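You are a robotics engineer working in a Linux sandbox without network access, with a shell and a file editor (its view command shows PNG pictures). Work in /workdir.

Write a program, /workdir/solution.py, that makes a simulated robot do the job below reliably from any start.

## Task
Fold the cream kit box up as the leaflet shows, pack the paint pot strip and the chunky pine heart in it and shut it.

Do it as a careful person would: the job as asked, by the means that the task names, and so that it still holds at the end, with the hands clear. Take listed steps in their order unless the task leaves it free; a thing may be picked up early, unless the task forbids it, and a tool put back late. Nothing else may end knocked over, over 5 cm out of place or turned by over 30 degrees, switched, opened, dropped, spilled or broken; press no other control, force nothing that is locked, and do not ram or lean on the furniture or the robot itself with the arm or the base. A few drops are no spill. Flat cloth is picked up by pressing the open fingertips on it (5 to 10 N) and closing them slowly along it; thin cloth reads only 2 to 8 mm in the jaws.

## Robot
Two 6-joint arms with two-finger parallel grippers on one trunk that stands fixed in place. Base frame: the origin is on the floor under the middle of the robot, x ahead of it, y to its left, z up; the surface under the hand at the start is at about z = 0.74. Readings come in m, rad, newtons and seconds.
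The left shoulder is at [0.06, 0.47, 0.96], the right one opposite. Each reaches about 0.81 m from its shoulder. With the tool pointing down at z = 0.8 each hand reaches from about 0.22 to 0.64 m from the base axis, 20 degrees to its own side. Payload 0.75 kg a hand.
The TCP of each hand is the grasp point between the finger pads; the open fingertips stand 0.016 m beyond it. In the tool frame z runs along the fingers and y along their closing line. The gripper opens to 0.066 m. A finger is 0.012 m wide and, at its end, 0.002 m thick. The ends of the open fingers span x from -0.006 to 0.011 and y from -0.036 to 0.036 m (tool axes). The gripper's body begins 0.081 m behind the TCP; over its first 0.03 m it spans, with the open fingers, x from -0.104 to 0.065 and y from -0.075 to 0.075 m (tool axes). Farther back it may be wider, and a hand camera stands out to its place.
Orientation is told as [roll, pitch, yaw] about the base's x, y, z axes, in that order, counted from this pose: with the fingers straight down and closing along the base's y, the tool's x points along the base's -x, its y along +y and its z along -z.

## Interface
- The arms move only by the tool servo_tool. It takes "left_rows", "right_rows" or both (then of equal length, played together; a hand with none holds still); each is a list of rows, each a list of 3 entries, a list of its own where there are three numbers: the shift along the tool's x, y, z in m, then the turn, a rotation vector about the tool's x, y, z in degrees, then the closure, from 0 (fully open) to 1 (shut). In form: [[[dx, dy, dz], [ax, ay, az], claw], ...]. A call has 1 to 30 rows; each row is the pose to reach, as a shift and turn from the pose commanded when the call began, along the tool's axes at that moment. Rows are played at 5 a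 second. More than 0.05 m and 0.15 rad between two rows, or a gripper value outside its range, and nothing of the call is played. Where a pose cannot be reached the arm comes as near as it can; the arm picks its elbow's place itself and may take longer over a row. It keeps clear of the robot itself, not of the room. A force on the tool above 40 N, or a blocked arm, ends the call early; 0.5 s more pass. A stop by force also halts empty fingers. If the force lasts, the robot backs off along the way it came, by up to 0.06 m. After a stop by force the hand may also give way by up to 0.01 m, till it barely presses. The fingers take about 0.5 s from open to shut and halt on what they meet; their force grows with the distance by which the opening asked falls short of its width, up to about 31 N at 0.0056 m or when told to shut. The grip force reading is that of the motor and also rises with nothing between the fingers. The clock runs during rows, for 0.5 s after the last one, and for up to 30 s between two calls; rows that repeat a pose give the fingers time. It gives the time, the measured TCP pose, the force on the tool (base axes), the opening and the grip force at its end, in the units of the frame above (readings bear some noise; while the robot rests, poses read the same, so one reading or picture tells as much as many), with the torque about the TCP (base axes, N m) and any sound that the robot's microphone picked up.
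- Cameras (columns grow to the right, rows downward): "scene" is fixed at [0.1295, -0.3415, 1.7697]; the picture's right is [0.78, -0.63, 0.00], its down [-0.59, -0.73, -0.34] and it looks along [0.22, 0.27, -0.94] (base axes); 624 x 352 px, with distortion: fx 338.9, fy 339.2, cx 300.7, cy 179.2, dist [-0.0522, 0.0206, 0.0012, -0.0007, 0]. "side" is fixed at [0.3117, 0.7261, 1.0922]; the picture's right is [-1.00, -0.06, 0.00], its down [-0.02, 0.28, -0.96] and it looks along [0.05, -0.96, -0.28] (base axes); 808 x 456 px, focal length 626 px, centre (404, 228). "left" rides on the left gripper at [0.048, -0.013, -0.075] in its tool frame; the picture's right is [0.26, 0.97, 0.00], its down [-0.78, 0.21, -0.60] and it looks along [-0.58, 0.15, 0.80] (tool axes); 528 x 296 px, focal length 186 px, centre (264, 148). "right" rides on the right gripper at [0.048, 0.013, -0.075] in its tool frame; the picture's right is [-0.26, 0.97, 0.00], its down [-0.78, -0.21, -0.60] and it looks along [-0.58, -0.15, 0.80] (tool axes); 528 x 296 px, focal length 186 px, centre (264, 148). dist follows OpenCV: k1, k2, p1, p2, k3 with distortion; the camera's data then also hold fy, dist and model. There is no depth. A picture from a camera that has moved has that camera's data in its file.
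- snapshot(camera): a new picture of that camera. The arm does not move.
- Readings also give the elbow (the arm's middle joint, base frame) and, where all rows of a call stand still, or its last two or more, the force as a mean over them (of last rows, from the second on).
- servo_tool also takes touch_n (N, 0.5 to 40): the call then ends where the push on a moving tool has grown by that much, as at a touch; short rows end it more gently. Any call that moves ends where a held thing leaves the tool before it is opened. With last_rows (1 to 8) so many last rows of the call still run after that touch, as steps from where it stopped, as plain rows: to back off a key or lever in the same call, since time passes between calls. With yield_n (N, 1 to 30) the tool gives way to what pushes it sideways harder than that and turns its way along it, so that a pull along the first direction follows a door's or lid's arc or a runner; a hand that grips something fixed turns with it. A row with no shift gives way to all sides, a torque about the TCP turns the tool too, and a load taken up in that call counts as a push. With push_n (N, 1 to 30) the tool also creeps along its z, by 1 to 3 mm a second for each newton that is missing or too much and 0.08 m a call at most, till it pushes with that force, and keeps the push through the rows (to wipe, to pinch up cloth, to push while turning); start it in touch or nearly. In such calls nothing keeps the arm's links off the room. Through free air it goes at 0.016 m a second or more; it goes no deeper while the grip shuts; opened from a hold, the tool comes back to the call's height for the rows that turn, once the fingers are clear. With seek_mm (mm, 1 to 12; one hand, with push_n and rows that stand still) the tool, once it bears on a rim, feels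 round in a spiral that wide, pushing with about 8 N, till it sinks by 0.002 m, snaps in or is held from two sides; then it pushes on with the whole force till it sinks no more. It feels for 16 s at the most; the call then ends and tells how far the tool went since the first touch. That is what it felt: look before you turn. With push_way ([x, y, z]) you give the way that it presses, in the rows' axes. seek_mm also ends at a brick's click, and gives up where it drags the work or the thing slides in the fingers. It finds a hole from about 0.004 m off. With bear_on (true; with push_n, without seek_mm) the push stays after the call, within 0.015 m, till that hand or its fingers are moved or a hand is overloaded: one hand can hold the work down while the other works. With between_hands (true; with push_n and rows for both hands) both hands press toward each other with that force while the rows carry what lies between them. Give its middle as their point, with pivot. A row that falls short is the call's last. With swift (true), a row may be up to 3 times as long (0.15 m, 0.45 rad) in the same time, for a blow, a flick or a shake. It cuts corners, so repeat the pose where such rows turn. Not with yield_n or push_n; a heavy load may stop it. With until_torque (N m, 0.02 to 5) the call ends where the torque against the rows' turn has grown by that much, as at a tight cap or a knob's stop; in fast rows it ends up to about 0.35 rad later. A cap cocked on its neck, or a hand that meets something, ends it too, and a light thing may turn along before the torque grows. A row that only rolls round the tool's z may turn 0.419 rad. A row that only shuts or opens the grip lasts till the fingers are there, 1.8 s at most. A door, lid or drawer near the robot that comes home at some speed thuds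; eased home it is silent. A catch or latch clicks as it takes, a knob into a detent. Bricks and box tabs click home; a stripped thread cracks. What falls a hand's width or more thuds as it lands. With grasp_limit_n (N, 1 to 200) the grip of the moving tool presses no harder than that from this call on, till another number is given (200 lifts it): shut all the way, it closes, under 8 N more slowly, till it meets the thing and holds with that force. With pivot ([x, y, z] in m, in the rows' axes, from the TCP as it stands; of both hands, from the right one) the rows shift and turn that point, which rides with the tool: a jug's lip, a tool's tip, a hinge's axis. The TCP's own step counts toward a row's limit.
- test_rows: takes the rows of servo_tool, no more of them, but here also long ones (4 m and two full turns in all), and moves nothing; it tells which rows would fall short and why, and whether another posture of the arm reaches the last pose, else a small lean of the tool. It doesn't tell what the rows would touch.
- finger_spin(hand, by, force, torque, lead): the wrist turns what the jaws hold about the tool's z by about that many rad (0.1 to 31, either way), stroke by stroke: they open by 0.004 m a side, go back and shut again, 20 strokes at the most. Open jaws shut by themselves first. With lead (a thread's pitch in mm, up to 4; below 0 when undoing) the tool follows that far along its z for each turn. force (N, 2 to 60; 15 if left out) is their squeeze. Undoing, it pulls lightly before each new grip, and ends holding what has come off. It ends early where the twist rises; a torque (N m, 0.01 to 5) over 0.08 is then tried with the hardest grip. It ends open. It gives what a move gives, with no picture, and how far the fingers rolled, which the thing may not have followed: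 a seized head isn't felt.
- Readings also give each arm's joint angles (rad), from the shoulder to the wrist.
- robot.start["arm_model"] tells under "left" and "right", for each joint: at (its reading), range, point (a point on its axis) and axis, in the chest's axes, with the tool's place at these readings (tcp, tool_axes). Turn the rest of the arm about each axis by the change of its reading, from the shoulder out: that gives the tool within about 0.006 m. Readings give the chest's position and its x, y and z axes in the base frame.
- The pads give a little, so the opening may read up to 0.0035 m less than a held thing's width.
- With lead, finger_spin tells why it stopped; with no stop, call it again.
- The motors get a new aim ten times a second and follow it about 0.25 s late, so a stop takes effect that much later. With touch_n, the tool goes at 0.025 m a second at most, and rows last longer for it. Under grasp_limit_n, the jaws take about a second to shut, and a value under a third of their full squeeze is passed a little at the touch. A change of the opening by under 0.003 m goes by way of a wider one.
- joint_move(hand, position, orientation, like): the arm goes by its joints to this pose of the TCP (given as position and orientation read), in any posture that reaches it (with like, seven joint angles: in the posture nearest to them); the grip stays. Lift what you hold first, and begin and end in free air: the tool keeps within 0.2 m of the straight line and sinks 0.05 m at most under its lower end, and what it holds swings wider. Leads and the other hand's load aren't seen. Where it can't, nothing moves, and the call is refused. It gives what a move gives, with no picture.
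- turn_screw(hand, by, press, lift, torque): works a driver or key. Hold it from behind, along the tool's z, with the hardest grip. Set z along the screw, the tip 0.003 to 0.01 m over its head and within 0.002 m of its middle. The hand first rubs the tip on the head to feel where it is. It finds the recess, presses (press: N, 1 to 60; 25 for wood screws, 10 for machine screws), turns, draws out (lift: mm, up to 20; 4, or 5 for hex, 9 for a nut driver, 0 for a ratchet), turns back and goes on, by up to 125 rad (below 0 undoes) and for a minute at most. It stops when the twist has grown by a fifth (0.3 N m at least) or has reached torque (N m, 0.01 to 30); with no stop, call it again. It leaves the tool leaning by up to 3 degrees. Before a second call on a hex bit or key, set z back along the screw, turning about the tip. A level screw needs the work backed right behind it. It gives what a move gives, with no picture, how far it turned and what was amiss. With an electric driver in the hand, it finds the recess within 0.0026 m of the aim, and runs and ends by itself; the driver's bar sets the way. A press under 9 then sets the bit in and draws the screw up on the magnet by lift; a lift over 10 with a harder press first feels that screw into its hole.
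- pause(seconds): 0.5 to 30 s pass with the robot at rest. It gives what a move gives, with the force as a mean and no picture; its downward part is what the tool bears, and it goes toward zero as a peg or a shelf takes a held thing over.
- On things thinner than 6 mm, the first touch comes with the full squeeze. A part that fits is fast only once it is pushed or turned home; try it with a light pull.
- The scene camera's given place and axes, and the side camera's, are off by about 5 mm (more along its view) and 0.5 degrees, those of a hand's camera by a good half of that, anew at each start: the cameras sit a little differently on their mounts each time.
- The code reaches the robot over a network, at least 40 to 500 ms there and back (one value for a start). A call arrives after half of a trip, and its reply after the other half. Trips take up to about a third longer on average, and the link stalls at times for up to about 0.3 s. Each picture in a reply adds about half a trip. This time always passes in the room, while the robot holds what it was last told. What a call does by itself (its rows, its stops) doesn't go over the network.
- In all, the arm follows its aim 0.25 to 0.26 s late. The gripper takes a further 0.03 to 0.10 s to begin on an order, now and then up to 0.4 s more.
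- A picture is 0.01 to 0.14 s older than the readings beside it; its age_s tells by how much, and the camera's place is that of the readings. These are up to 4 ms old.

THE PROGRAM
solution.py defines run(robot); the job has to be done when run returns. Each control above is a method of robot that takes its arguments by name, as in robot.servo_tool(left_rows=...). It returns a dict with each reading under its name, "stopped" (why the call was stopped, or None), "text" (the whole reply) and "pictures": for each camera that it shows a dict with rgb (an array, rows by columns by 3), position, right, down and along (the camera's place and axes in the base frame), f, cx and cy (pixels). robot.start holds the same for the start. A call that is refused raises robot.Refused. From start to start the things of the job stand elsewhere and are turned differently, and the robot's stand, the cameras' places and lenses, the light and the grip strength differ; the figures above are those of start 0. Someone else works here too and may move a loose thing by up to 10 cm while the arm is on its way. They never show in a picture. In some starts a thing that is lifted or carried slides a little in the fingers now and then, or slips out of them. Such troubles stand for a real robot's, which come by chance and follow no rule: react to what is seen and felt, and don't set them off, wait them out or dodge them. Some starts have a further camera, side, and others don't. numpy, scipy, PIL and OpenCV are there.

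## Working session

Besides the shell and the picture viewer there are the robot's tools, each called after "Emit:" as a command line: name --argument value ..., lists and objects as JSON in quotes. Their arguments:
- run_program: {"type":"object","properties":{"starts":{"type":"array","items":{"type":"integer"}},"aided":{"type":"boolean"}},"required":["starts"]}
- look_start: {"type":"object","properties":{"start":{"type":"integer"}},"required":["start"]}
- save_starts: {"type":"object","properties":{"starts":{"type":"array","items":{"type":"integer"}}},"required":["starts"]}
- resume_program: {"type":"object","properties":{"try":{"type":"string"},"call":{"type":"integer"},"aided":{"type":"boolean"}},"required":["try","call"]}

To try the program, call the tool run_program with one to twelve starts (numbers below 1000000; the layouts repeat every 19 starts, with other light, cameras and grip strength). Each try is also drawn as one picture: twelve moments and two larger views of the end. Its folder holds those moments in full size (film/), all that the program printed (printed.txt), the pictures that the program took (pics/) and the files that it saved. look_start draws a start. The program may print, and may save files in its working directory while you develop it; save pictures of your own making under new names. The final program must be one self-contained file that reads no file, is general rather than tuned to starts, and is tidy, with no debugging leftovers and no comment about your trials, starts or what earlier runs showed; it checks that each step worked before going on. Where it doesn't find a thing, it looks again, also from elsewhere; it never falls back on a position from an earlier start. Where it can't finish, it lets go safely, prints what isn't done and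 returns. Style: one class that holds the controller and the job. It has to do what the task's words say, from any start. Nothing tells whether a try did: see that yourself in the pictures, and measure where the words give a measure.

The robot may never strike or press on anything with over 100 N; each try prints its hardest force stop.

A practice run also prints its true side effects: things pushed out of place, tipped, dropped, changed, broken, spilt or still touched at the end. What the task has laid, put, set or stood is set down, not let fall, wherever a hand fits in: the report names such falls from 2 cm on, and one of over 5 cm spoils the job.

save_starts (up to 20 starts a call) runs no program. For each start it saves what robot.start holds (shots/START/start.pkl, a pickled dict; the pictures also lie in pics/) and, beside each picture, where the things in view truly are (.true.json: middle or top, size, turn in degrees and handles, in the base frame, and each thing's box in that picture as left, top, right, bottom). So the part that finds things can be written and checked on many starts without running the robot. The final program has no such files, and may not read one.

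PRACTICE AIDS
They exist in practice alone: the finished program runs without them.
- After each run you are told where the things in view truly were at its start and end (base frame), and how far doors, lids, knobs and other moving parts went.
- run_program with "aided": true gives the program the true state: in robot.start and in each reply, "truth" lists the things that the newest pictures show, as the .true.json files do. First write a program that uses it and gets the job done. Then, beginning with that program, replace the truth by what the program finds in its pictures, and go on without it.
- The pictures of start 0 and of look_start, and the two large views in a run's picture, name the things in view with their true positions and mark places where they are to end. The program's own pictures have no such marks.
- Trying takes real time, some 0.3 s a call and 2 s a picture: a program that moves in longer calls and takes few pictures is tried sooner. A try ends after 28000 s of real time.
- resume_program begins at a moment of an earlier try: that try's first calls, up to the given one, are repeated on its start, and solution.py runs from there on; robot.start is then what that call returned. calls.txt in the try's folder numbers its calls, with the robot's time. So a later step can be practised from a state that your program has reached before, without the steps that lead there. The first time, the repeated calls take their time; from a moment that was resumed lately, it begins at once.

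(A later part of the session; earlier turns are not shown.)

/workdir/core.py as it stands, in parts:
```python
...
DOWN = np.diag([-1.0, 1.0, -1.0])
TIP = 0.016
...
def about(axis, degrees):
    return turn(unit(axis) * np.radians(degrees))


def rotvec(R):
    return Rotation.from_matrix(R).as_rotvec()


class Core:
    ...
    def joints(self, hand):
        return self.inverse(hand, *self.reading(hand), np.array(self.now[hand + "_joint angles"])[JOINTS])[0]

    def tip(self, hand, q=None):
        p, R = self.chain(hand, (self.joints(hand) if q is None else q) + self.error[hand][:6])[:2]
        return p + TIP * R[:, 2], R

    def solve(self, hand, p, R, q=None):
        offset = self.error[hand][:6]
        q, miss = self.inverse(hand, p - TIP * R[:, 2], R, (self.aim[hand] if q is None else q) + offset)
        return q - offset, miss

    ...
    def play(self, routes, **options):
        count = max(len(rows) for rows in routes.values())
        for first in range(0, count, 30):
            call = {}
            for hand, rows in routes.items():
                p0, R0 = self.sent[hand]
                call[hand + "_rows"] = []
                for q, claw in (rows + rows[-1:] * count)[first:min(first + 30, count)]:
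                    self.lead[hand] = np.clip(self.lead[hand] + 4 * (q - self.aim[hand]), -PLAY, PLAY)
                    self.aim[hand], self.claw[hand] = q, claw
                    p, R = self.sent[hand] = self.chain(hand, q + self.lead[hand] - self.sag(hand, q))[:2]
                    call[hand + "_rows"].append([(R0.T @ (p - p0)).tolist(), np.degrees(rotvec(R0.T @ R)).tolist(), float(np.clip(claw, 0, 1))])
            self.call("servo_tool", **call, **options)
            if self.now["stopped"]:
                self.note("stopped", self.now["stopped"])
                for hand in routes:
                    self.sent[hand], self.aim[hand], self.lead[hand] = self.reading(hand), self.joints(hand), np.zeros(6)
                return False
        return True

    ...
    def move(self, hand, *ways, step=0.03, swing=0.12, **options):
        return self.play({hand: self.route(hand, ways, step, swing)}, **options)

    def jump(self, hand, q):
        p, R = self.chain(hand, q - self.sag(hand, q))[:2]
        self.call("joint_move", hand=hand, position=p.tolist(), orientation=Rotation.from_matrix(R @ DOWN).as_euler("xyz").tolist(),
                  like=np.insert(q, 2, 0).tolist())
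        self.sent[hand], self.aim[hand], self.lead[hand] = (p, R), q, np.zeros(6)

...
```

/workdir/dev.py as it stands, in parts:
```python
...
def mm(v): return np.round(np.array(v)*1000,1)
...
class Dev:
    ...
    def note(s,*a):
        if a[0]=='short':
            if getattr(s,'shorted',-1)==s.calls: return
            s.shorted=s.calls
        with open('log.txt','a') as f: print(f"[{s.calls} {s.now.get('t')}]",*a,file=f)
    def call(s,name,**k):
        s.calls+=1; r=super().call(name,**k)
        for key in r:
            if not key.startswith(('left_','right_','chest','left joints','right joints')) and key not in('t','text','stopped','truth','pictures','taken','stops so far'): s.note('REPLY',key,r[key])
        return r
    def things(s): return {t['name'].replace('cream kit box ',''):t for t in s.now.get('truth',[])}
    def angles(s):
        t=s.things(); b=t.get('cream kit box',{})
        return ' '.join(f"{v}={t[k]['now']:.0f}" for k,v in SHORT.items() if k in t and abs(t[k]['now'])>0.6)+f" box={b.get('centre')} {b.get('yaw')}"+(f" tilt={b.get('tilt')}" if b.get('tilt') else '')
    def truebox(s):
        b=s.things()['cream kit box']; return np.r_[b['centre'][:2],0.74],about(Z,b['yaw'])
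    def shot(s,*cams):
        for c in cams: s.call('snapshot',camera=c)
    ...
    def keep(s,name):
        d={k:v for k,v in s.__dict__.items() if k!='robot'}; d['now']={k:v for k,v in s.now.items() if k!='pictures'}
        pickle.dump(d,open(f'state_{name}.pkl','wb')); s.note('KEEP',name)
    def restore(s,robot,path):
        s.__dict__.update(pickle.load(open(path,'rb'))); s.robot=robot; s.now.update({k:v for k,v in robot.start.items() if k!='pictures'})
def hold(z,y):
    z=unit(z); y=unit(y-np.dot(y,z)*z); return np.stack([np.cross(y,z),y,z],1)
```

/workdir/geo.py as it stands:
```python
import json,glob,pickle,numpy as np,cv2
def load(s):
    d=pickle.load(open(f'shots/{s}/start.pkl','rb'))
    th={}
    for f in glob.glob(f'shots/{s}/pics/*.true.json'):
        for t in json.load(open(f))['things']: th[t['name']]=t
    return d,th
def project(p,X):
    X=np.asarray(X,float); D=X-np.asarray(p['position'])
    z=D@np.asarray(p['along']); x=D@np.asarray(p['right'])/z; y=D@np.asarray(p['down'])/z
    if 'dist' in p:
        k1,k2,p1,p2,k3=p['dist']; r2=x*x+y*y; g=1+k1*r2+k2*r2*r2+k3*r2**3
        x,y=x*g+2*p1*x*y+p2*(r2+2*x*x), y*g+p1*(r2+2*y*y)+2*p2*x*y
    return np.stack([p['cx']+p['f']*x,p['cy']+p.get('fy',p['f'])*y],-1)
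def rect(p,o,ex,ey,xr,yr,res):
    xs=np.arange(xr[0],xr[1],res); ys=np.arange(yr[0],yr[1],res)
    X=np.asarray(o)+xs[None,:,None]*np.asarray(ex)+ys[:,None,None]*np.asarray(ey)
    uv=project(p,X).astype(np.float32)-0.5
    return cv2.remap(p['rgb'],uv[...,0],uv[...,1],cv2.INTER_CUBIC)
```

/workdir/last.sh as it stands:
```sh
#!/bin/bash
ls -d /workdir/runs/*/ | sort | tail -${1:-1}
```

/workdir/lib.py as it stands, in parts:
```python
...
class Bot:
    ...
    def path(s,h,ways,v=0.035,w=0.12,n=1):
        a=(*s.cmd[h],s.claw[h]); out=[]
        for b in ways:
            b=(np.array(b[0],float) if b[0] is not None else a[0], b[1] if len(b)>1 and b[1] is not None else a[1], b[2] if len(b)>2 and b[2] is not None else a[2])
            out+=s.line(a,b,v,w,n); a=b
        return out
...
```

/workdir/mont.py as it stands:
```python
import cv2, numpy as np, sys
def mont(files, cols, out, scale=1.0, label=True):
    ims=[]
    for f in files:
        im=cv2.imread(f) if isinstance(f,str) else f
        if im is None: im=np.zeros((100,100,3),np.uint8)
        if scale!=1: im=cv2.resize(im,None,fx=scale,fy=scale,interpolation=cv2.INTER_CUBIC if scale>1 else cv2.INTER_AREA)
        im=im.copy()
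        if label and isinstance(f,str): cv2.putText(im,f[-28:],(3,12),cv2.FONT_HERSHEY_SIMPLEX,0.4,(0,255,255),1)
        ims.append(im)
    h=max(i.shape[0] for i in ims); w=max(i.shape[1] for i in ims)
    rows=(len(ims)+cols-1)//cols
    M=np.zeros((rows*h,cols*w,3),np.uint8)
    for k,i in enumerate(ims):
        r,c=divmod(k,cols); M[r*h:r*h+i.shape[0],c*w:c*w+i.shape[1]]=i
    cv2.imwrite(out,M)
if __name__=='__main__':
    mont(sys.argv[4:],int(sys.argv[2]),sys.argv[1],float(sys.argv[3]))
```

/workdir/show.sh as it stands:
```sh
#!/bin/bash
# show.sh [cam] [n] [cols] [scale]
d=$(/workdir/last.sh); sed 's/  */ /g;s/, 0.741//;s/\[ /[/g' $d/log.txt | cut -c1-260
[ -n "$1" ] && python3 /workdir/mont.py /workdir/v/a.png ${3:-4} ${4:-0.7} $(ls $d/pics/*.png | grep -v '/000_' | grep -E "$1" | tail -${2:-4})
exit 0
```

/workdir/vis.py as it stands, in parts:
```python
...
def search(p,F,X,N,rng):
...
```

View /workdir/v/a.png

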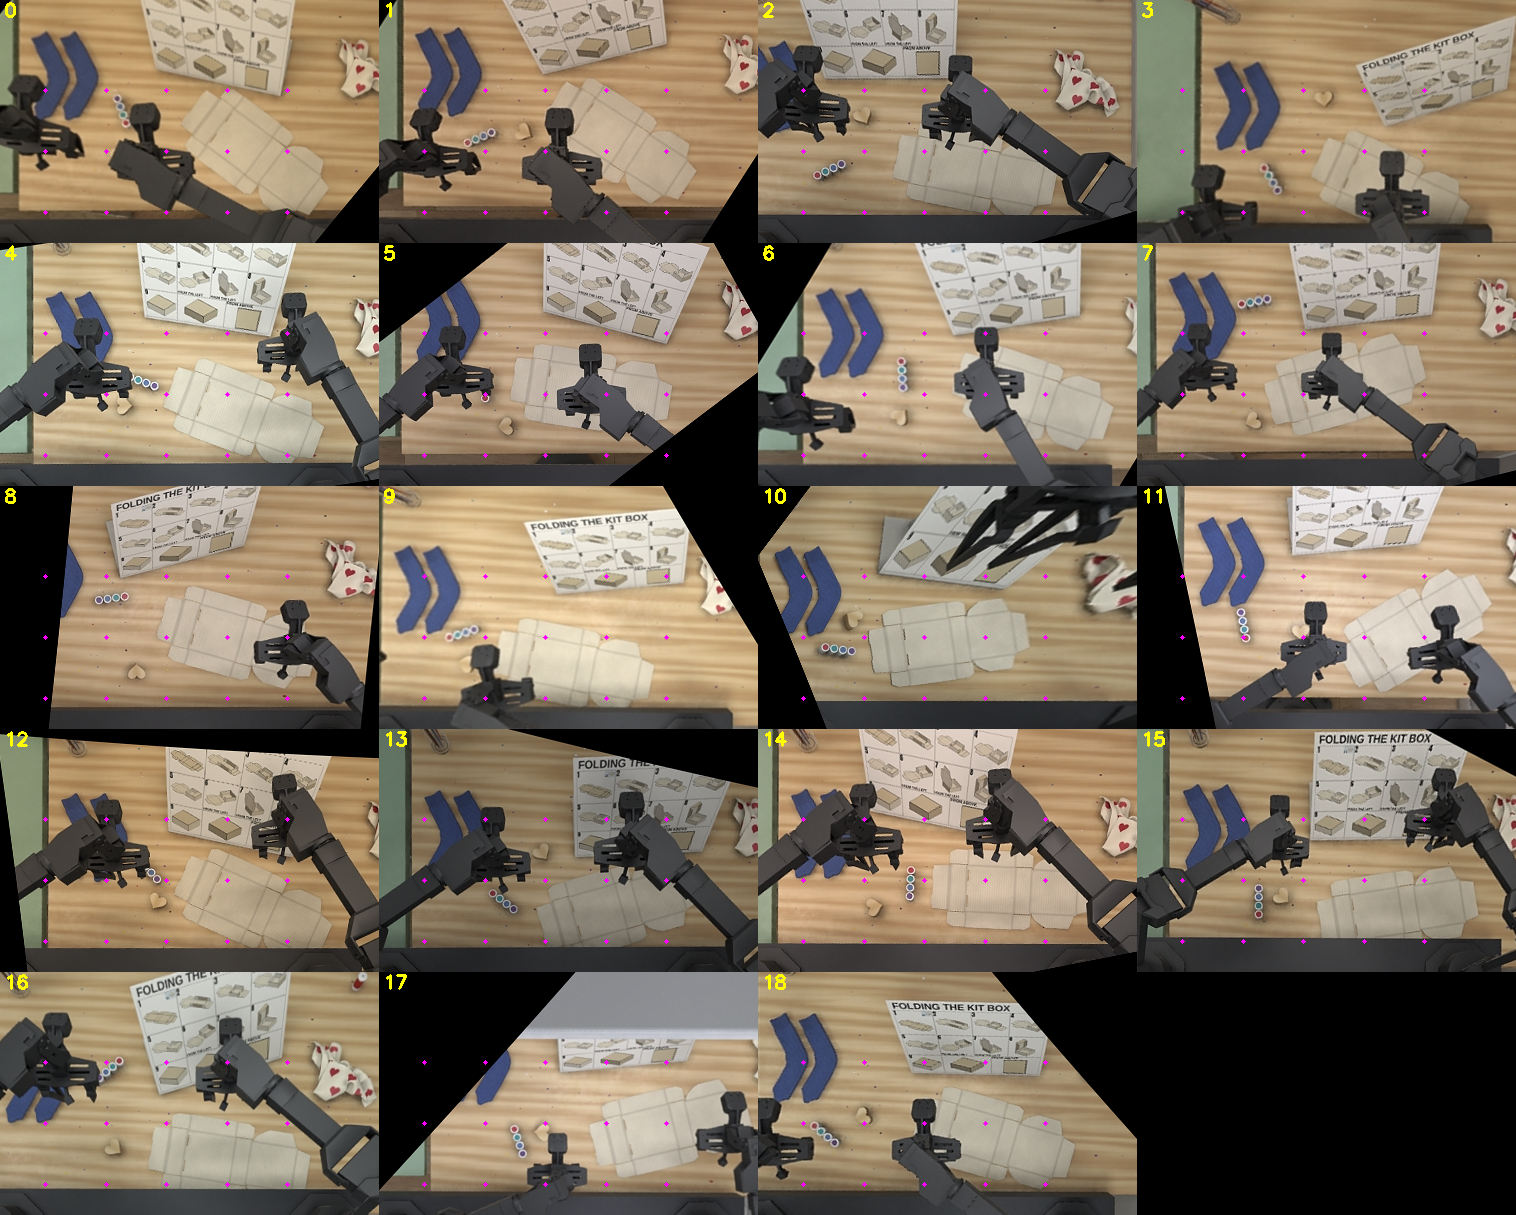

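```bash
cd /workdir && python3 - <<'E'
s=open('core.py').read()
s=s.replace('''            self.call("servo_tool", **call, **options)
            if self.now["stopped"]:''','''            reply = self.call("servo_tool", **call, **options)
            if any("out of reach" in key for key in reply):
                for hand in routes:
                    self.jump(hand, self.joints(hand))
                return False
            if reply["stopped"]:''')
open('core.py','w').write(s)
E
cat > solution.py <<'E'
import sys; sys.path.insert(0,'/workdir')
from dev import *
class J(Dev,Core):
    def pin(s,F,d,z,phi,g):
        o,u,w=F; c,n=np.cos(np.radians(phi)),np.sin(np.radians(phi))
        y=c*u+n*Z; R=hold(n*u-c*Z,y)
        if R[:,0]@w>0: R=R@about(Z,180)
        return o+(-d*u+z*Z+g/2*y)/1000,R,np.clip(1-g/66,0,1)
def run(robot):
    j=J.__new__(J); j.restore(robot,'/workdir/runs/009_start10/state_a.pkl')
    h='right'; j.shot('scene')
    def frame(sg=1):
        o,B=j.truebox(); return o+sg*0.0762*B[:,0]+0.001*Z,sg*B[:,0],-B[:,1]
    L=52.8
    def stick(F,d,z,phi,s0,pre):
        a=np.arcsin(min((s0+d*np.sin(np.radians(phi)))/L,0.75))
        return j.pin(F,d,z,phi,L*np.cos(a)+d*np.cos(np.radians(phi))-pre)
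    def st(t):
        o,B=j.truebox(); p,R=j.tip(h); g=j.now[h+'_opening']; y=R[:,1]*np.sign(R[:,1]@B[:,0])
        j.note(t,'in',mm(B.T@(p-y*g/2-o)),'out',mm(B.T@(p+y*g/2-o)),'op',mm(g),j.now[h+'_grip_force'],'F',np.round(B.T@j.now[h+'_wrist_force']),j.angles())
    F=frame(); j.move(h,j.pin(F,9,60,0,66),j.pin(F,9,8,0,66),grasp_limit_n=200)
    j.move(h,j.pin(F,9,-3,0,66),step=0.004); st('down')
    j.move(h,j.pin(F,9,-3,0,59)); st('shut')
    j.move(h,*[stick(F,9,-3,p,1,3) for p in range(5,26,5)]); st('25')
    j.move(h,*[stick(F,9,-4,p,1,3) for p in range(30,51,5)]); st('50'); j.shot(h)
    j.move(h,*[stick(F,9,-3,p,1,-p0) for p,p0 in((40,0),(30,1),(20,2))],j.pin(F,9,3,10,66),j.pin(F,14,10,0,66)); st('free')
    for k in range(2):
        F=frame(); th=np.radians(j.things()['right side']['now']); d=min(64-L*np.cos(th),30); s0=L*np.sin(th)
        j.move(h,j.pin(F,d,8,0,66)); j.move(h,j.pin(F,d,-3,0,66),step=0.004); st('down')
        j.move(h,*[stick(F,d,-3,p,s0,2) for p in range(0,21,5)]); st('20')
        j.move(h,*[stick(F,d,-4,p,s0,2) for p in range(25,41,5)]); st('40')
        for g in(40,25,12,4):
            j.move(h,j.pin(F,d,-4,40,g),step=0.004); st(g)
        j.shot(h)
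        j.move(h,j.pin(F,d,0,40,30),j.pin(F,d,3,20,60),j.pin(F,d,10,0,66),step=0.01); st('free')
    j.move(h,j.pin(F,d,80,0,66)); j.shot('scene'); st('up'); j.keep('b')
E
```

```text
(no output)
```

Emit:
resume_program --try "runs/009_start10" --call 8 --aided true

```text
start 10: the program ran to its end; ended at 58 s after 30 calls; force stops 0; side effects: none; picture: runs/012_start10/film.png
truly, at the start (base frame, m): cream kit box middle [0.382, -0.011, 0.741], turned -172.0 degrees; paint pot strip middle [0.355, 0.302, 0.752], turned -99.0 degrees; cream kit box inside top [0.382, -0.012, 0.742], turned -172.0 degrees; chunky pine heart middle [0.459, 0.251, 0.75], turned 147.0 degrees; cream kit box right side middle [0.28, -0.025, 0.741], turned to -0.0 degrees (shut 90.0, open 0.0); cream kit box back wall middle [0.396, -0.117, 0.741], turned to -0.0 degrees (shut 90.0, open 0.0); cream kit box right back ear middle [0.295, -0.13, 0.741], turned to 0.0 degrees (shut 90.0, open 0.0); cream kit box front wall middle [0.367, 0.095, 0.741], turned to -0.0 degrees (shut 90.0, open 0.0); cream kit box inner wall middle [0.359, 0.152, 0.741], turned to -0.0 degrees (shut 90.0, open 0.0); cream kit box right front ear middle [0.266, 0.081, 0.741], turned to -0.0 degrees (shut 90.0, open 0.0); cream kit box left side middle [0.484, 0.003, 0.741], turned to -0.0 degrees (shut 90.0, open 0.0); cream kit box wall top middle [0.363, 0.124, 0.741], turned to -0.0 degrees (shut 90.0, open 0.0); cream kit box left back ear middle [0.498, -0.102, 0.741], turned to 0.0 degrees (shut 90.0, open 0.0); cream kit box left front ear middle [0.469, 0.109, 0.741], turned to -0.0 degrees (shut 90.0, open 0.0); cream kit box lid middle [0.41, -0.218, 0.741],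 turned to 0.0 degrees (shut 90.0, open 0.0); blue sock middle [0.549, 0.345, 0.744], its own corners (two of the hem, then the upper outer ends) [[0.408, 0.382, 0.745], [0.541, 0.279, 0.745], [0.701, 0.352, 0.746], [0.674, 0.402, 0.747]], the middle of its top edge [0.521, 0.35, 0.741], 100% lying open
truly, at the end (base frame, m): cream kit box middle [0.383, -0.123, 0.741], turned -173.0 degrees; paint pot strip middle [0.355, 0.302, 0.752], turned -99.0 degrees; cream kit box inside top [0.383, -0.124, 0.742], turned -173.0 degrees; chunky pine heart middle [0.459, 0.251, 0.75], turned 147.0 degrees; cream kit box right side middle [0.281, -0.135, 0.742], turned to 0.7 degrees (shut 90.0, open 0.0); cream kit box right back ear middle [0.294, -0.241, 0.742], turned to 0.9 degrees (shut 90.0, open 0.0); cream kit box right front ear middle [0.269, -0.029, 0.742], turned to 0.7 degrees (shut 90.0, open 0.0); cream kit box back wall middle [0.396, -0.229, 0.741], turned to 0.0 degrees (shut 90.0, open 0.0); cream kit box front wall middle [0.37, -0.017, 0.741], turned to 0.1 degrees (shut 90.0, open 0.0); cream kit box wall top middle [0.367, 0.012, 0.741], turned to -0.1 degrees (shut 90.0, open 0.0); cream kit box inner wall middle [0.364, 0.041, 0.741], turned to -0.1 degrees (shut 90.0, open 0.0); cream kit box right lid wing middle [0.317, -0.345, 0.741], turned to 0.2 degrees (shut 90.0, open 0.0); cream kit box left side middle [0.485, -0.111, 0.741], turned to 0.3 degrees (shut 90.0, open 0.0); cream kit box lid middle [0.408, -0.331, 0.741], turned to -0.0 degrees (shut 90.0, open 0.0); cream kit box left back ear middle [0.498, -0.216, 0.741], turned to 0.2 degrees (shut 90.0, open 0.0); cream kit box left front ear middle [0.472, -0.004, 0.742], turned to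 0.3 degrees (shut 90.0, open 0.0)
truly, parts that move: cream kit box right side turns from 90 (shut) to 0 (open) degrees: -0 at the start, -0 to 0.7 on the way, 0.7 at the end; cream kit box back wall turns from 90 (shut) to 0 (open) degrees: -0 at the start, -0 to 0.1 on the way, 0 at the end; cream kit box right back ear turns from 90 (shut) to 0 (open) degrees: 0 at the start, 0 to 0.9 on the way, 0.9 at the end; cream kit box front wall turns from 90 (shut) to 0 (open) degrees: -0 at the start, -0 to 0.3 on the way, 0.1 at the end; cream kit box inner wall turns from 90 (shut) to 0 (open) degrees: -0 at the start, -0.1 to -0 on the way, -0.1 at the end; cream kit box right front ear turns from 90 (shut) to 0 (open) degrees: -0 at the start, -0 to 0.7 on the way, 0.7 at the end; cream kit box left side turns from 90 (shut) to 0 (open) degrees: -0 at the start, -0 to 0.3 on the way, 0.3 at the end; cream kit box wall top turns from 90 (shut) to 0 (open) degrees: -0 at the start, -0.1 to -0 on the way, -0.1 at the end
```

```bash
cd /workdir && ./show.sh 'right|scene' 4 2 1
```

```text
[11 18.2] down in [69.5 2.6 2. ] out [134.9 2.3 1.9] op 65.4 0.0 F [5. 4. 20.] box=[0.355, -0.134] -173.0
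[12 19.7] shut in [69.7 2.9 2. ] out [128.1 2.5 1.9] op 58.4 0.2 F [6. 8. 19.] box=[0.356, -0.131] -173.0
[13 22.1] 25 in [69.4 3.1 2.8] out [120.3 2.7 27. ] op 56.4 0.0 F [7. 5. 15.] box=[0.356, -0.13] -173.0
[14 24.4] 50 in [69.5 2.8 3.3] out [103.4 2.7 44.2] op 53.2 0.1 F [6. 4. 14.] box=[0.356, -0.13] -173.0
[16 27.6] free in [67.7 3.8 10.2] out [132.4 3.4 10.5] op 64.7 0.0 F [-3. -3. -2.] box=[0.357, -0.13] -173.0
[18 29.9] down in [66.4 -0.5 2. ] out [130.5 -1.4 1.8] op 64.1 0.1 F [6. 7. 18.] box=[0.357, -0.13] -173.0
[19 31.7] 20 in [66.5 -0.5 2.3] out [126.1 -1. 23.7] op 63.3 0.0 F [6. 5. 16.] box=[0.358, -0.129] -173.0
[20 34.0] 40 in [65.7 0.1 3. ] out [113. -0.3 43.3] op 62.2 0.1 F [6. 4. 19.] box=[0.358, -0.128] -173.0
[21 35.4] 40 in [71.2 -0.7 3.1] out [100.1 -1.3 28.1] op 38.2 0.1 F [8. 5. 14.] box=[0.357, -0.128] -172.0
[22 36.6] 25 in [74. -0.1 3.1] out [92. 0. 18.5] op 23.7 0.0 F [8. 5. 14.] box=[0.36, -0.127] -173.0
[23 37.8] 12 in [75.6 0.7 2.8] out [83. 0.7 9.2] op 9.7 0.1 F [9. 5. 13.] box=[0.361, -0.126] -173.0
[24 38.8] 4 in [75. 1.7 2.8] out [76.9 1.7 4.5] op 2.5 0.1 F [7. 5. 13.] box=[0.361, -0.125] -173.0
[26 41.7] free in [80.3 1.4 10.4] out [143.8 1.3 10.7] op 63.5 0.1 F [-3. -2. -3.] box=[0.37, -0.128] -173.0
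[28 44.6] down in [65.6 1.8 1.9] out [131. 1. 1.7] op 65.4 0.0 F [5. 6. 15.] box=[0.372, -0.126] -173.0
[29 46.9] 20 in [65.3 2.3 2.5] out [124.9 1.7 24. ] op 63.3 0.1 F [6. 6. 13.] box=[0.372, -0.125] -173.0
[30 49.0] 40 in [66. 2. 3.1] out [110.1 1.8 40.4] op 57.8 0.0 F [4. 4. 13.] box=[0.371, -0.125] -173.0
[31 50.3] 40 in [71.3 2.7 3.1] out [100.2 2.7 27.7] op 37.9 0.1 F [8. 6. 14.] box=[0.372, -0.124] -173.0
[32 51.5] 25 in [73.8 2.8 3.2] out [90.7 2.9 17.8] op 22.4 0.0 F [9. 5. 14.] box=[0.373, -0.123] -173.0
[33 52.7] 12 in [75. 3.3 2.7] out [82.5 3.4 9.2] op 10.0 0.1 F [8. 4. 13.] box=[0.374, -0.122] -173.0
[34 53.7] 4 in [75.2 3.2 2.6] out [77. 3.2 4.2] op 2.4 0.1 F [8. 6. 12.] box=[0.374, -0.122] -173.0
[36 56.5] free in [81.7 3.9 8.1] out [145.4 4. 8.8] op 63.7 0.1 F [-3. -3. -2.] Rs=1 Rf=1 Rb=1 box=[0.383, -0.123] -173.0
[38 57.9] up in [80.1 4.8 80.5] out [143.8 4.8 80.4] op 63.7 0.0 F [-1. -1. -3.] Rs=1 Rf=1 Rb=1 box=[0.383, -0.123] -173.0
[38 57.9] KEEP b
```

```bash
cd /workdir && python3 - <<'E'
s=open('solution.py').read()
i=s.index("    F=frame(); j.move")
s=s[:i]+'''    def held(F,d,z,phi,s0,pre): return stick(F,d,z,phi,s0,pre)[:2]+(1,)
    def back(F,d,phi,g):
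        j.move(h,j.pin(F,d,3,phi,g),step=0.004,grasp_limit_n=200)
    F=frame(); j.move(h,j.pin(F,10,60,0,66),j.pin(F,10,8,0,66),grasp_limit_n=200)
    j.move(h,j.pin(F,10,-4,0,66),step=0.004); st('down')
    j.move(h,j.pin(F,10,-4,0,56)); st('shut')
    j.move(h,*[stick(F,10,-4,p,1,7) for p in range(5,26,5)]); st('25')
    j.move(h,*[stick(F,10,-5,p,1,7) for p in range(30,51,5)]); st('50'); j.shot(h)
    j.move(h,*[stick(F,10,z,p,1,p0) for z,p,p0 in((-3,40,5),(-1,30,3),(4,20,1),(5,10,0))],j.pin(F,14,10,0,66)); st('free')
    for k in range(2):
        F=frame(); th=np.radians(j.things()['right side']['now']); d=min(63-L*np.cos(th),30); s0=L*np.sin(th)
        j.move(h,j.pin(F,d,8,0,66)); j.move(h,j.pin(F,d,-4,0,66),step=0.004); st('down')
        j.move(h,*[stick(F,d,-4,p,s0,6) for p in range(0,21,5)]); st('20')
        j.move(h,*[stick(F,d,-5,p,s0,6) for p in range(25,41,5)]); st('40')
        for g in(40,25,12,4):
            j.move(h,j.pin(F,d,-5,40,g),step=0.004); st(g)
        j.shot(h)
        j.move(h,j.pin(F,d,4,40,4),j.pin(F,d,6,40,30),j.pin(F,d,6,20,60),j.pin(F,d,10,0,66),step=0.005); st('free')
    j.move(h,j.pin(F,d,80,0,66)); j.shot('scene'); st('up'); j.keep('b')
'''
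open('solution.py','w').write(s)
E
```

```text
(no output)
```

Emit:
resume_program --try "runs/009_start10" --call 8 --aided true

```text
start 10: the program ran to its end; ended at 59 s after 30 calls; force stops 0; side effects: none; picture: runs/013_start10/film.png
truly, at the start (base frame, m): cream kit box middle [0.382, -0.011, 0.741], turned -172.0 degrees; paint pot strip middle [0.355, 0.302, 0.752], turned -99.0 degrees; cream kit box inside top [0.382, -0.012, 0.742], turned -172.0 degrees; chunky pine heart middle [0.459, 0.251, 0.75], turned 147.0 degrees; cream kit box right side middle [0.28, -0.025, 0.741], turned to -0.0 degrees (shut 90.0, open 0.0); cream kit box back wall middle [0.396, -0.117, 0.741], turned to -0.0 degrees (shut 90.0, open 0.0); cream kit box right back ear middle [0.295, -0.13, 0.741], turned to 0.0 degrees (shut 90.0, open 0.0); cream kit box front wall middle [0.367, 0.095, 0.741], turned to -0.0 degrees (shut 90.0, open 0.0); cream kit box inner wall middle [0.359, 0.152, 0.741], turned to -0.0 degrees (shut 90.0, open 0.0); cream kit box right front ear middle [0.266, 0.081, 0.741], turned to -0.0 degrees (shut 90.0, open 0.0); cream kit box left side middle [0.484, 0.003, 0.741], turned to -0.0 degrees (shut 90.0, open 0.0); cream kit box wall top middle [0.363, 0.124, 0.741], turned to -0.0 degrees (shut 90.0, open 0.0); cream kit box left back ear middle [0.498, -0.102, 0.741], turned to 0.0 degrees (shut 90.0, open 0.0); cream kit box left front ear middle [0.469, 0.109, 0.741], turned to -0.0 degrees (shut 90.0, open 0.0); cream kit box lid middle [0.41, -0.218, 0.741], turned to 0.0 degrees (shut 90.0, open 0.0); blue sock middle [0.549, 0.345, 0.744], its own corners (two of the hem, then the upper outer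 ends) [[0.408, 0.382, 0.745], [0.541, 0.279, 0.745], [0.701, 0.352, 0.746], [0.674, 0.402, 0.747]], the middle of its top edge [0.521, 0.35, 0.741], 100% lying open
truly, at the end (base frame, m): cream kit box middle [0.382, -0.121, 0.741], turned -174.0 degrees; paint pot strip middle [0.355, 0.302, 0.752], turned -99.0 degrees; cream kit box inside top [0.383, -0.123, 0.742], turned -174.0 degrees; chunky pine heart middle [0.459, 0.251, 0.75], turned 147.0 degrees; cream kit box right side middle [0.28, -0.132, 0.742], turned to 0.9 degrees (shut 90.0, open 0.0); cream kit box right back ear middle [0.292, -0.238, 0.742], turned to 0.5 degrees (shut 90.0, open 0.0); cream kit box right front ear middle [0.269, -0.026, 0.742], turned to 0.5 degrees (shut 90.0, open 0.0); cream kit box back wall middle [0.394, -0.228, 0.741], turned to 0.0 degrees (shut 90.0, open 0.0); cream kit box front wall middle [0.371, -0.015, 0.741], turned to 0.3 degrees (shut 90.0, open 0.0); cream kit box wall top middle [0.368, 0.014, 0.742], turned to -0.0 degrees (shut 90.0, open 0.0); cream kit box inner wall middle [0.365, 0.042, 0.742], turned to -0.0 degrees (shut 90.0, open 0.0); cream kit box right lid wing middle [0.313, -0.343, 0.741], turned to 0.2 degrees (shut 90.0, open 0.0); cream kit box left side middle [0.485, -0.11, 0.741], turned to 0.2 degrees (shut 90.0, open 0.0); cream kit box lid middle [0.405, -0.33, 0.741], turned to -0.0 degrees (shut 90.0, open 0.0); cream kit box left back ear middle [0.496, -0.216, 0.741], turned to 0.2 degrees (shut 90.0, open 0.0); cream kit box left front ear middle [0.473, -0.004, 0.741], turned to 0.2 degrees (shut 90.0, open 0.0)
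truly, parts that move: cream kit box right side turns from 90 (shut) to 0 (open) degrees: -0 at the start, -0 to 1.3 on the way, 0.9 at the end; cream kit box back wall turns from 90 (shut) to 0 (open) degrees: -0 at the start, -0 to 0.1 on the way, 0 at the end; cream kit box right back ear turns from 90 (shut) to 0 (open) degrees: 0 at the start, 0 to 0.5 on the way, 0.5 at the end; cream kit box front wall turns from 90 (shut) to 0 (open) degrees: -0 at the start, -0 to 0.3 on the way, 0.3 at the end; cream kit box inner wall turns from 90 (shut) to 0 (open) degrees: -0 at the start, -0 to -0 on the way, -0 at the end; cream kit box right front ear turns from 90 (shut) to 0 (open) degrees: -0 at the start, -0 to 0.5 on the way, 0.5 at the end; cream kit box left side turns from 90 (shut) to 0 (open) degrees: -0 at the start, -0 to 0.2 on the way, 0.2 at the end; cream kit box wall top turns from 90 (shut) to 0 (open) degrees: -0 at the start, -0 to -0 on the way, -0 at the end
```

```bash
cd /workdir && ./show.sh 'right|scene' 4 2 1
```

```text
[11 18.2] down in [68.8 3.1 2. ] out [134. 2.8 2.1] op 65.2 0.0 F [7. 7. 24.] box=[0.355, -0.134] -173.0
[12 19.7] shut in [69.7 3.1 2. ] out [126. 2.6 1.7] op 56.3 0.2 F [7. 8. 21.] box=[0.357, -0.13] -173.0
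[13 22.0] 25 in [69.6 3.6 3. ] out [117.7 3.2 25.6] op 53.2 0.0 F [6. 4. 15.] box=[0.357, -0.129] -173.0
[14 23.8] 50 in [68.5 3.5 3.4] out [100.7 3.3 41.8] op 50.1 0.2 F [6. 4. 16.] box=[0.356, -0.129] -173.0
[16 27.5] free in [66.7 5.6 9.6] out [132.4 5.5 9.9] op 65.7 0.0 F [-3. -2. -2.] box=[0.356, -0.129] -173.0
[18 29.9] down in [67.2 -0.4 2. ] out [132.1 -1.4 1.8] op 64.9 0.1 F [7. 8. 22.] box=[0.357, -0.129] -173.0
[19 31.7] 20 in [68.1 0.2 2.3] out [120.3 -0.3 21.2] op 55.6 0.0 F [6. 5. 15.] box=[0.357, -0.127] -173.0
[20 33.3] 40 in [66.6 0.3 3.1] out [106.8 0.2 36.9] op 52.5 0.1 F [4. 4. 16.] box=[0.356, -0.127] -173.0
[21 34.5] 40 in [69.6 0.7 3.1] out [98.7 0.8 28. ] op 38.3 0.1 F [8. 6. 17.] box=[0.355, -0.127] -173.0
[22 35.6] 25 in [71.4 -0.7 3.1] out [89.1 -1. 18.4] op 23.4 0.0 F [9. 6. 16.] box=[0.356, -0.126] -172.0
[23 36.9] 12 in [74.4 0.2 3.2] out [81.9 0.2 9.6] op 9.8 0.1 F [9. 5. 16.] box=[0.358, -0.124] -172.0
[24 38.4] 4 in [75. 0.5 2.9] out [76.8 0.5 4.4] op 2.4 0.1 F [8. 4. 14.] box=[0.358, -0.124] -172.0
[26 42.0] free in [81.7 2.1 9.7] out [145.7 1.9 10.2] op 64.0 0.1 F [-3. -2. -3.] box=[0.369, -0.126] -173.0
[28 45.0] down in [66.2 2.1 2. ] out [131.4 2.7 1.7] op 65.2 0.0 F [6. 8. 19.] box=[0.371, -0.124] -174.0
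[29 47.2] 20 in [67.1 2.3 2.6] out [119.4 2.9 21.7] op 55.7 0.1 F [4. 4. 12.] Rs=1 box=[0.37, -0.123] -174.0
[30 48.9] 40 in [66.4 2.1 3.1] out [106.7 2.7 36.8] op 52.6 0.0 F [5. 4. 16.] Rs=1 box=[0.369, -0.123] -174.0
[31 50.0] 40 in [69.5 1.6 3.1] out [98.7 1.6 28. ] op 38.4 0.1 F [7. 5. 14.] Rs=1 box=[0.368, -0.123] -173.0
[32 51.2] 25 in [72.3 1.9 3.1] out [89.4 1.9 17.8] op 22.5 0.0 F [9. 6. 16.] Rs=1 box=[0.369, -0.122] -173.0
[33 52.4] 12 in [73.8 2.9 3.1] out [81.7 3. 9.9] op 10.4 0.1 F [8. 5. 16.] Rs=1 box=[0.37, -0.12] -173.0
[34 53.4] 4 in [75.7 2.8 2.6] out [78. 2.8 4.7] op 3.1 0.1 F [9. 6. 14.] Rs=1 box=[0.371, -0.12] -173.0
[36 57.0] free in [81.4 5.2 9.1] out [145.9 6.2 9.8] op 64.5 0.1 F [-3. -3. -2.] Rs=1 box=[0.382, -0.121] -174.0
[38 58.4] up in [80.6 5.2 79. ] out [145.1 6.2 78.8] op 64.5 0.0 F [-1. -1. -3.] Rs=1 box=[0.382, -0.121] -174.0
[38 58.4] KEEP b
```

```bash
cd /workdir && python3 - <<'E'
s=open('solution.py').read()
i=s.index("    F=frame(); j.move"); k=s.index("    for k in range(2)")
s=s[:i]+'''    F=frame(); j.move(h,j.pin(F,8,60,-4,66),j.pin(F,8,10,-4,66),grasp_limit_n=200)
    j.move(h,j.pin(F,8,1,-4,66),step=0.004); st('down')
    j.move(h,j.pin(F,8,0,-4,56),j.pin(F,8,-3,-2,54),step=0.003); st('shut'); j.shot(h)
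    j.move(h,*[stick(F,8,-4,p,1,9) for p in range(0,26,5)]); st('25')
    j.move(h,*[stick(F,8,-5,p,1,9) for p in range(30,51,5)]); st('50')
    j.move(h,*[stick(F,8,z,p,1,p0) for z,p,p0 in((-3,40,5),(-1,30,3),(4,20,1),(5,10,0))],j.pin(F,14,10,0,66)); st('free')
    if j.things()['right side']['now']<3: return
'''+s[k:].replace("j.move(h,j.pin(F,d,4,40,4),j.pin(F,d,6,40,30),j.pin(F,d,6,20,60),j.pin(F,d,10,0,66),step=0.005)","j.move(h,j.pin(F,d,7,40,4),step=0.005); j.move(h,j.pin(F,d,8,40,30),j.pin(F,d,8,20,60),j.pin(F,d,10,0,66),step=0.005)")
open('solution.py','w').write(s)
E
```

```text
(no output)
```

Emit:
resume_program --try "runs/009_start10" --call 8 --aided true

```text
start 10: the program ran to its end; ended at 30 s after 11 calls; force stops 0; side effects: none; picture: runs/014_start10/film.png
truly, at the start (base frame, m): cream kit box middle [0.382, -0.011, 0.741], turned -172.0 degrees; paint pot strip middle [0.355, 0.302, 0.752], turned -99.0 degrees; cream kit box inside top [0.382, -0.012, 0.742], turned -172.0 degrees; chunky pine heart middle [0.459, 0.251, 0.75], turned 147.0 degrees; cream kit box right side middle [0.28, -0.025, 0.741], turned to -0.0 degrees (shut 90.0, open 0.0); cream kit box back wall middle [0.396, -0.117, 0.741], turned to -0.0 degrees (shut 90.0, open 0.0); cream kit box right back ear middle [0.295, -0.13, 0.741], turned to 0.0 degrees (shut 90.0, open 0.0); cream kit box front wall middle [0.367, 0.095, 0.741], turned to -0.0 degrees (shut 90.0, open 0.0); cream kit box inner wall middle [0.359, 0.152, 0.741], turned to -0.0 degrees (shut 90.0, open 0.0); cream kit box right front ear middle [0.266, 0.081, 0.741], turned to -0.0 degrees (shut 90.0, open 0.0); cream kit box left side middle [0.484, 0.003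, 0.741], turned to -0.0 degrees (shut 90.0, open 0.0); cream kit box wall top middle [0.363, 0.124, 0.741], turned to -0.0 degrees (shut 90.0, open 0.0); cream kit box left back ear middle [0.498, -0.102, 0.741], turned to 0.0 degrees (shut 90.0, open 0.0); cream kit box left front ear middle [0.469, 0.109, 0.741], turned to -0.0 degrees (shut 90.0, open 0.0); cream kit box lid middle [0.41, -0.218, 0.741], turned to 0.0 degrees (shut 90.0, open 0.0); blue sock middle [0.549, 0.345, 0.744], its own corners (two of the hem, then the upper outer ends) [[0.408, 0.382, 0.745], [0.541, 0.279, 0.745], [0.701, 0.352, 0.746], [0.674, 0.402, 0.747]], the middle of its top edge [0.521, 0.35, 0.741], 100% lying open
truly, at the end (base frame, m): cream kit box middle [0.365, -0.14, 0.741], turned -174.0 degrees; paint pot strip middle [0.355, 0.302, 0.752], turned -99.0 degrees; cream kit box inside top [0.365, -0.142, 0.742], turned -174.0 degrees; chunky pine heart middle [0.459, 0.251, 0.75], turned 147.0 degrees; cream kit box right side middle [0.263, -0.151, 0.741], turned to 0.0 degrees (shut 90.0, open 0.0); cream kit box right front ear middle [0.252, -0.044, 0.741], turned to 0.2 degrees (shut 90.0, open 0.0); cream kit box right back ear middle [0.274, -0.256, 0.741], turned to 0.1 degrees (shut 90.0, open 0.0); cream kit box front wall middle [0.354, -0.034, 0.741], turned to 0.0 degrees (shut 90.0, open 0.0); cream kit box back wall middle [0.376, -0.247, 0.741], turned to 0.0 degrees (shut 90.0, open 0.0); cream kit box wall top middle [0.351, -0.005, 0.741], turned to 0.0 degrees (shut 90.0, open 0.0); cream kit box inner wall middle [0.348, 0.024, 0.741], turned to 0.0 degrees (shut 90.0, open 0.0); cream kit box left side middle [0.467, -0.13, 0.741], turned to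 0.2 degrees (shut 90.0, open 0.0); cream kit box right lid wing middle [0.295, -0.361, 0.741], turned to 0.2 degrees (shut 90.0, open 0.0); cream kit box left front ear middle [0.456, -0.023, 0.741], turned to 0.1 degrees (shut 90.0, open 0.0); cream kit box left back ear middle [0.478, -0.235, 0.741], turned to 0.2 degrees (shut 90.0, open 0.0); cream kit box lid middle [0.387, -0.348, 0.741], turned to -0.0 degrees (shut 90.0, open 0.0)
truly, parts that move: cream kit box right side turns from 90 (shut) to 0 (open) degrees: -0 at the start, -0 to 0.1 on the way, 0 at the end; cream kit box back wall turns from 90 (shut) to 0 (open) degrees: -0 at the start, -0 to -0 on the way, 0 at the end; cream kit box right back ear turns from 90 (shut) to 0 (open) degrees: 0 at the start, 0 to 0.1 on the way, 0.1 at the end; cream kit box front wall turns from 90 (shut) to 0 (open) degrees: -0 at the start, -0 to -0 on the way, 0 at the end; cream kit box inner wall turns from 90 (shut) to 0 (open) degrees: -0 at the start, -0 to -0 on the way, 0 at the end; cream kit box right front ear turns from 90 (shut) to 0 (open) degrees: -0 at the start, -0 to 0.2 on the way, 0.2 at the end; cream kit box left side turns from 90 (shut) to 0 (open) degrees: -0 at the start, -0 to 0.2 on the way, 0.2 at the end; cream kit box wall top turns from 90 (shut) to 0 (open) degrees: -0 at the start, -0 to -0 on the way, 0 at the end
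```

```bash
cd /workdir && ./show.sh 'right|scene' 4 2 1
```

```text
[10 16.8] REPLY right hand out of reach, approached as far as the arm can row 17 (row 17: the arm would meet the robot's body; short by 0.006 m and 0.0 rad)
[12 19.0] REPLY right hand out of reach, approached as far as the arm can row 2 (row 2: the arm would meet the robot's body; short by 0.004 m and 0.0 rad)
[13 20.0] down in [71.6 2.9 11. ] out [137.3 3.5 6.8] op 65.8 0.1 F [-1. -1. 2.] box=[0.355, -0.134] -173.0
[14 20.9] REPLY right hand out of reach, approached as far as the arm can row 1 (row 1: the arm would meet the robot's body; short by 0.003 m and 0.0 rad)
[15 22.0] shut in [71.4 2.6 11. ] out [137. 3.4 6.8] op 65.8 0.0 F [-0. 0. 0.] box=[0.355, -0.134] -173.0
[17 24.9] 25 in [79.9 -9.1 2.9] out [124.3 -7.3 23.9] op 49.2 0.1 F [6. 1. 13.] box=[0.361, -0.135] -174.0
[18 27.2] 50 in [79.6 -8.5 3.6] out [109.8 -7.2 39.7] op 47.1 0.1 F [6. 1. 12.] box=[0.361, -0.135] -174.0
[19 30.0] free in [73.9 -6.1 9.7] out [139.7 -5.3 10.2] op 65.8 0.1 F [-3. -3. -3.] box=[0.365, -0.14] -174.0
```

```bash
cd /workdir && cp solution.py exp_pinch.py && python3 - <<'E'
from geo import *
for s in(12,13,15,16,18): print(load(s)[1]['kit box leaflet'])
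E
cat > solution.py <<'E'
import sys; sys.path.insert(0,'/workdir')
from dev import *
class J(Dev,Core): pass
def run(robot):
    j=J(robot)
    for h,sg in(('right',1),('left',-1)):
      j.jump(h,j.solve(h,np.array([0.3,-0.2*sg,0.95]),about(Z,60*sg)@DOWN)[0])
    h='right'
    def ok(p,R):
        p0,R0=j.sent[h]; p=p-TIP*R[:,2]; w=np.degrees(rotvec(R0.T@R)).tolist()
        t=robot.test_rows(right_rows=[[(R0.T@(p+[0.1,0,0.05]-p0)).tolist(),w,0],[(R0.T@(p+[0.1,0,0]-p0)).tolist(),w,0],[(R0.T@(p-p0)).tolist(),w,0]])['text']
        import re
        m=re.search(r'row (\d): (.*?); short by ([\d.]+)',t)
        return (f"{p[0]+TIP*R[0,2]+float(m[3]):.3f}"+('' if 'body' in m[2] else m[2][:12])+('' if m[1]=='3' else 'r'+m[1])) if m else 'ok'
    for name,R in(('y0',DOWN),('y90',about(Z,90)@DOWN),('y75',about(Z,75)@DOWN),('y105',about(Z,105)@DOWN),('y90 out5',about(Y,-5)@about(Z,90)@DOWN),('y90 in10',about(Y,10)@about(Z,90)@DOWN),('y90 x+20',about(X,20)@about(Z,90)@DOWN),('y90 x-20',about(X,-20)@about(Z,90)@DOWN),('y90 x+40',about(X,40)@about(Z,90)@DOWN),('y-90',about(Z,-90)@DOWN),('y90 out20',about(Y,-20)@about(Z,90)@DOWN)):
        j.note(name,[ok(np.array([0.2,y,0.742]),R) for y in(-0.4,-0.3,-0.2,-0.1,0)],[ok(np.array([0.2,-0.2,z]),R) for z in(0.76,0.78,0.8)])
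E
```

```text
{'name': 'kit box leaflet', 'centre': [0.626, -0.232, 0.873], 'size': [0.42, 0.193, 0.265], 'yaw': -102.0, 'tilt': 0, 'foot_top_z': [0.74, 1.005], 'box': [0, 79, 204, 296]}
{'name': 'kit box leaflet', 'centre': [0.584, -0.302, 0.873], 'size': [0.42, 0.193, 0.265], 'yaw': -88.0, 'tilt': 0, 'foot_top_z': [0.74, 1.005], 'box': [0, 75, 124, 216]}
{'name': 'kit box leaflet', 'centre': [0.62, -0.227, 0.873], 'size': [0.42, 0.193, 0.265], 'yaw': -89.0, 'tilt': 0, 'foot_top_z': [0.74, 1.005], 'box': [19, 138, 185, 296]}
{'name': 'kit box leaflet', 'centre': [0.653, -0.14, 0.873], 'size': [0.42, 0.193, 0.265], 'yaw': -73.0, 'tilt': 0, 'foot_top_z': [0.74, 1.005], 'box': [16, 109, 186, 296]}
{'name': 'kit box leaflet', 'centre': [0.651, -0.178, 0.873], 'size': [0.42, 0.193, 0.265], 'yaw': -91.0, 'tilt': 0, 'foot_top_z': [0.74, 1.005], 'box': [36, 106, 113, 217]}
```

Emit:
run_program --starts '[13]' --aided true

```text
start 13: the program ran to its end; ended at 15 s after 90 calls; force stops 0; side effects: none; picture: runs/015_start13/film.png
truly, at the start (base frame, m): cream kit box middle [0.297, -0.171, 0.741], turned -164.0 degrees; paint pot strip middle [0.331, 0.137, 0.752], turned -127.0 degrees; cream kit box inside top [0.297, -0.172, 0.742], turned -164.0 degrees; chunky pine heart middle [0.49, 0.011, 0.75], turned -56.0 degrees; cream kit box left front ear middle [0.367, -0.04, 0.741], turned to -0.0 degrees (shut 90.0, open 0.0); cream kit box inner wall middle [0.253, -0.012, 0.741], turned to -0.0 degrees (shut 90.0, open 0.0); cream kit box wall top middle [0.261, -0.039, 0.741], turned to -0.0 degrees (shut 90.0, open 0.0); cream kit box back wall middle [0.326, -0.274, 0.741], turned to -0.0 degrees (shut 90.0, open 0.0);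 cream kit box left side middle [0.396, -0.143, 0.741], turned to -0.0 degrees (shut 90.0, open 0.0); cream kit box left back ear middle [0.424, -0.246, 0.741], turned to 0.0 degrees (shut 90.0, open 0.0); cream kit box front wall middle [0.268, -0.068, 0.741], turned to -0.0 degrees (shut 90.0, open 0.0); kit box leaflet middle [0.584, -0.302, 0.873], turned -88.0 degrees; cream kit box right side middle [0.198, -0.198, 0.741], turned to -0.0 degrees (shut 90.0, open 0.0); cream kit box right back ear middle [0.227, -0.301, 0.741], turned to 0.0 degrees (shut 90.0, open 0.0); cream kit box lid middle [0.353, -0.372, 0.741], turned to 0.0 degrees (shut 90.0, open 0.0); cream kit box left lid wing middle [0.443, -0.351, 0.741], turned to 0.0 degrees (shut 90.0, open 0.0)
truly, at the end (base frame, m): cream kit box middle [0.297, -0.171, 0.741], turned -164.0 degrees; paint pot strip middle [0.331, 0.137, 0.752], turned -127.0 degrees; cream kit box inside top [0.297, -0.172, 0.742], turned -164.0 degrees; chunky pine heart middle [0.49, 0.011, 0.75], turned -56.0 degrees; cream kit box back wall middle [0.326, -0.274, 0.741], turned to -0.0 degrees (shut 90.0, open 0.0); cream kit box right side middle [0.198, -0.198, 0.741], turned to -0.0 degrees (shut 90.0, open 0.0); cream kit box left side middle [0.396, -0.143, 0.741], turned to -0.0 degrees (shut 90.0, open 0.0); cream kit box right back ear middle [0.227, -0.301, 0.741], turned to 0.0 degrees (shut 90.0, open 0.0); cream kit box front wall middle [0.268, -0.068, 0.741], turned to -0.0 degrees (shut 90.0, open 0.0); cream kit box left back ear middle [0.424, -0.246, 0.741], turned to 0.0 degrees (shut 90.0, open 0.0); cream kit box wall top middle [0.261, -0.039, 0.741], turned to -0.0 degrees (shut 90.0, open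 0.0); cream kit box right front ear middle [0.17, -0.095, 0.741], turned to -0.0 degrees (shut 90.0, open 0.0); cream kit box left front ear middle [0.367, -0.04, 0.741], turned to -0.0 degrees (shut 90.0, open 0.0); cream kit box inner wall middle [0.253, -0.012, 0.741], turned to -0.0 degrees (shut 90.0, open 0.0); cream kit box lid middle [0.353, -0.372, 0.741], turned to 0.0 degrees (shut 90.0, open 0.0); cream kit box right lid wing middle [0.265, -0.401, 0.741], turned to 0.0 degrees (shut 90.0, open 0.0)
truly, parts that move: cream kit box left front ear turns from 90 (shut) to 0 (open) degrees: -0 at the start, -0 to -0 on the way, -0 at the end; cream kit box inner wall turns from 90 (shut) to 0 (open) degrees: -0 at the start, -0 to -0 on the way, -0 at the end; cream kit box wall top turns from 90 (shut) to 0 (open) degrees: -0 at the start, -0 to -0 on the way, -0 at the end; cream kit box back wall turns from 90 (shut) to 0 (open) degrees: -0 at the start, -0 to -0 on the way, -0 at the end; cream kit box left side turns from 90 (shut) to 0 (open) degrees: -0 at the start, -0 to -0 on the way, -0 at the end; cream kit box left back ear turns from 90 (shut) to 0 (open) degrees: 0 at the start, 0 to 0 on the way, 0 at the end; cream kit box front wall turns from 90 (shut) to 0 (open) degrees: -0 at the start, -0 to -0 on the way, -0 at the end; cream kit box right side turns from 90 (shut) to 0 (open) degrees: -0 at the start, -0 to -0 on the way, -0 at the end
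```

```bash
cd /workdir && ./show.sh; python3 mont.py v/a.png 2 1 shots/13/pics/*side.png shots/3/pics/*side.png
```

```text
[2 3.1] y0 ['0.239', '0.239', '0.239', '0.239', '0.239'] ['0.206', 'ok', 'ok']
[2 3.1] y90 ['0.254', '0.253', '0.253', '0.253', '0.254'] ['0.239', '0.236', '0.229']
[2 3.1] y75 ['0.254', '0.254', '0.254', '0.254', '0.254'] ['0.243', '0.239', '0.231']
[2 3.1] y105 ['0.256', '0.256', '0.256', '0.256', '0.256'] ['0.243', '0.240', '0.230']
[2 3.1] y90 out5 ['0.263', '0.262', '0.262', '0.262', '0.263'] ['0.246', '0.242', '0.235']
[2 3.1] y90 in10 ['0.226', '0.226', '0.226', '0.226', '0.226'] ['0.226', '0.225', '0.219']
[2 3.1] y90 x+20 ['0.254', '0.255', '0.254', '0.254', '0.254'] ['0.239', '0.238', '0.232']
[2 3.1] y90 x-20 ['0.254', '0.254', '0.254', '0.254', '0.254'] ['0.239', '0.237', '0.232']
[2 3.1] y90 x+40 ['0.254', '0.253joint 6 at i', '0.254', '0.254', '0.254'] ['0.254', '0.239', '0.238']
[2 3.1] y-90 ['0.253', '0.253', '0.253', '0.253', '0.253'] ['0.237', '0.236', '0.228']
[2 3.1] y90 out20 ['0.287', '0.288', '0.288', '0.288', '0.287'] ['0.286', '0.262', '0.253']
```

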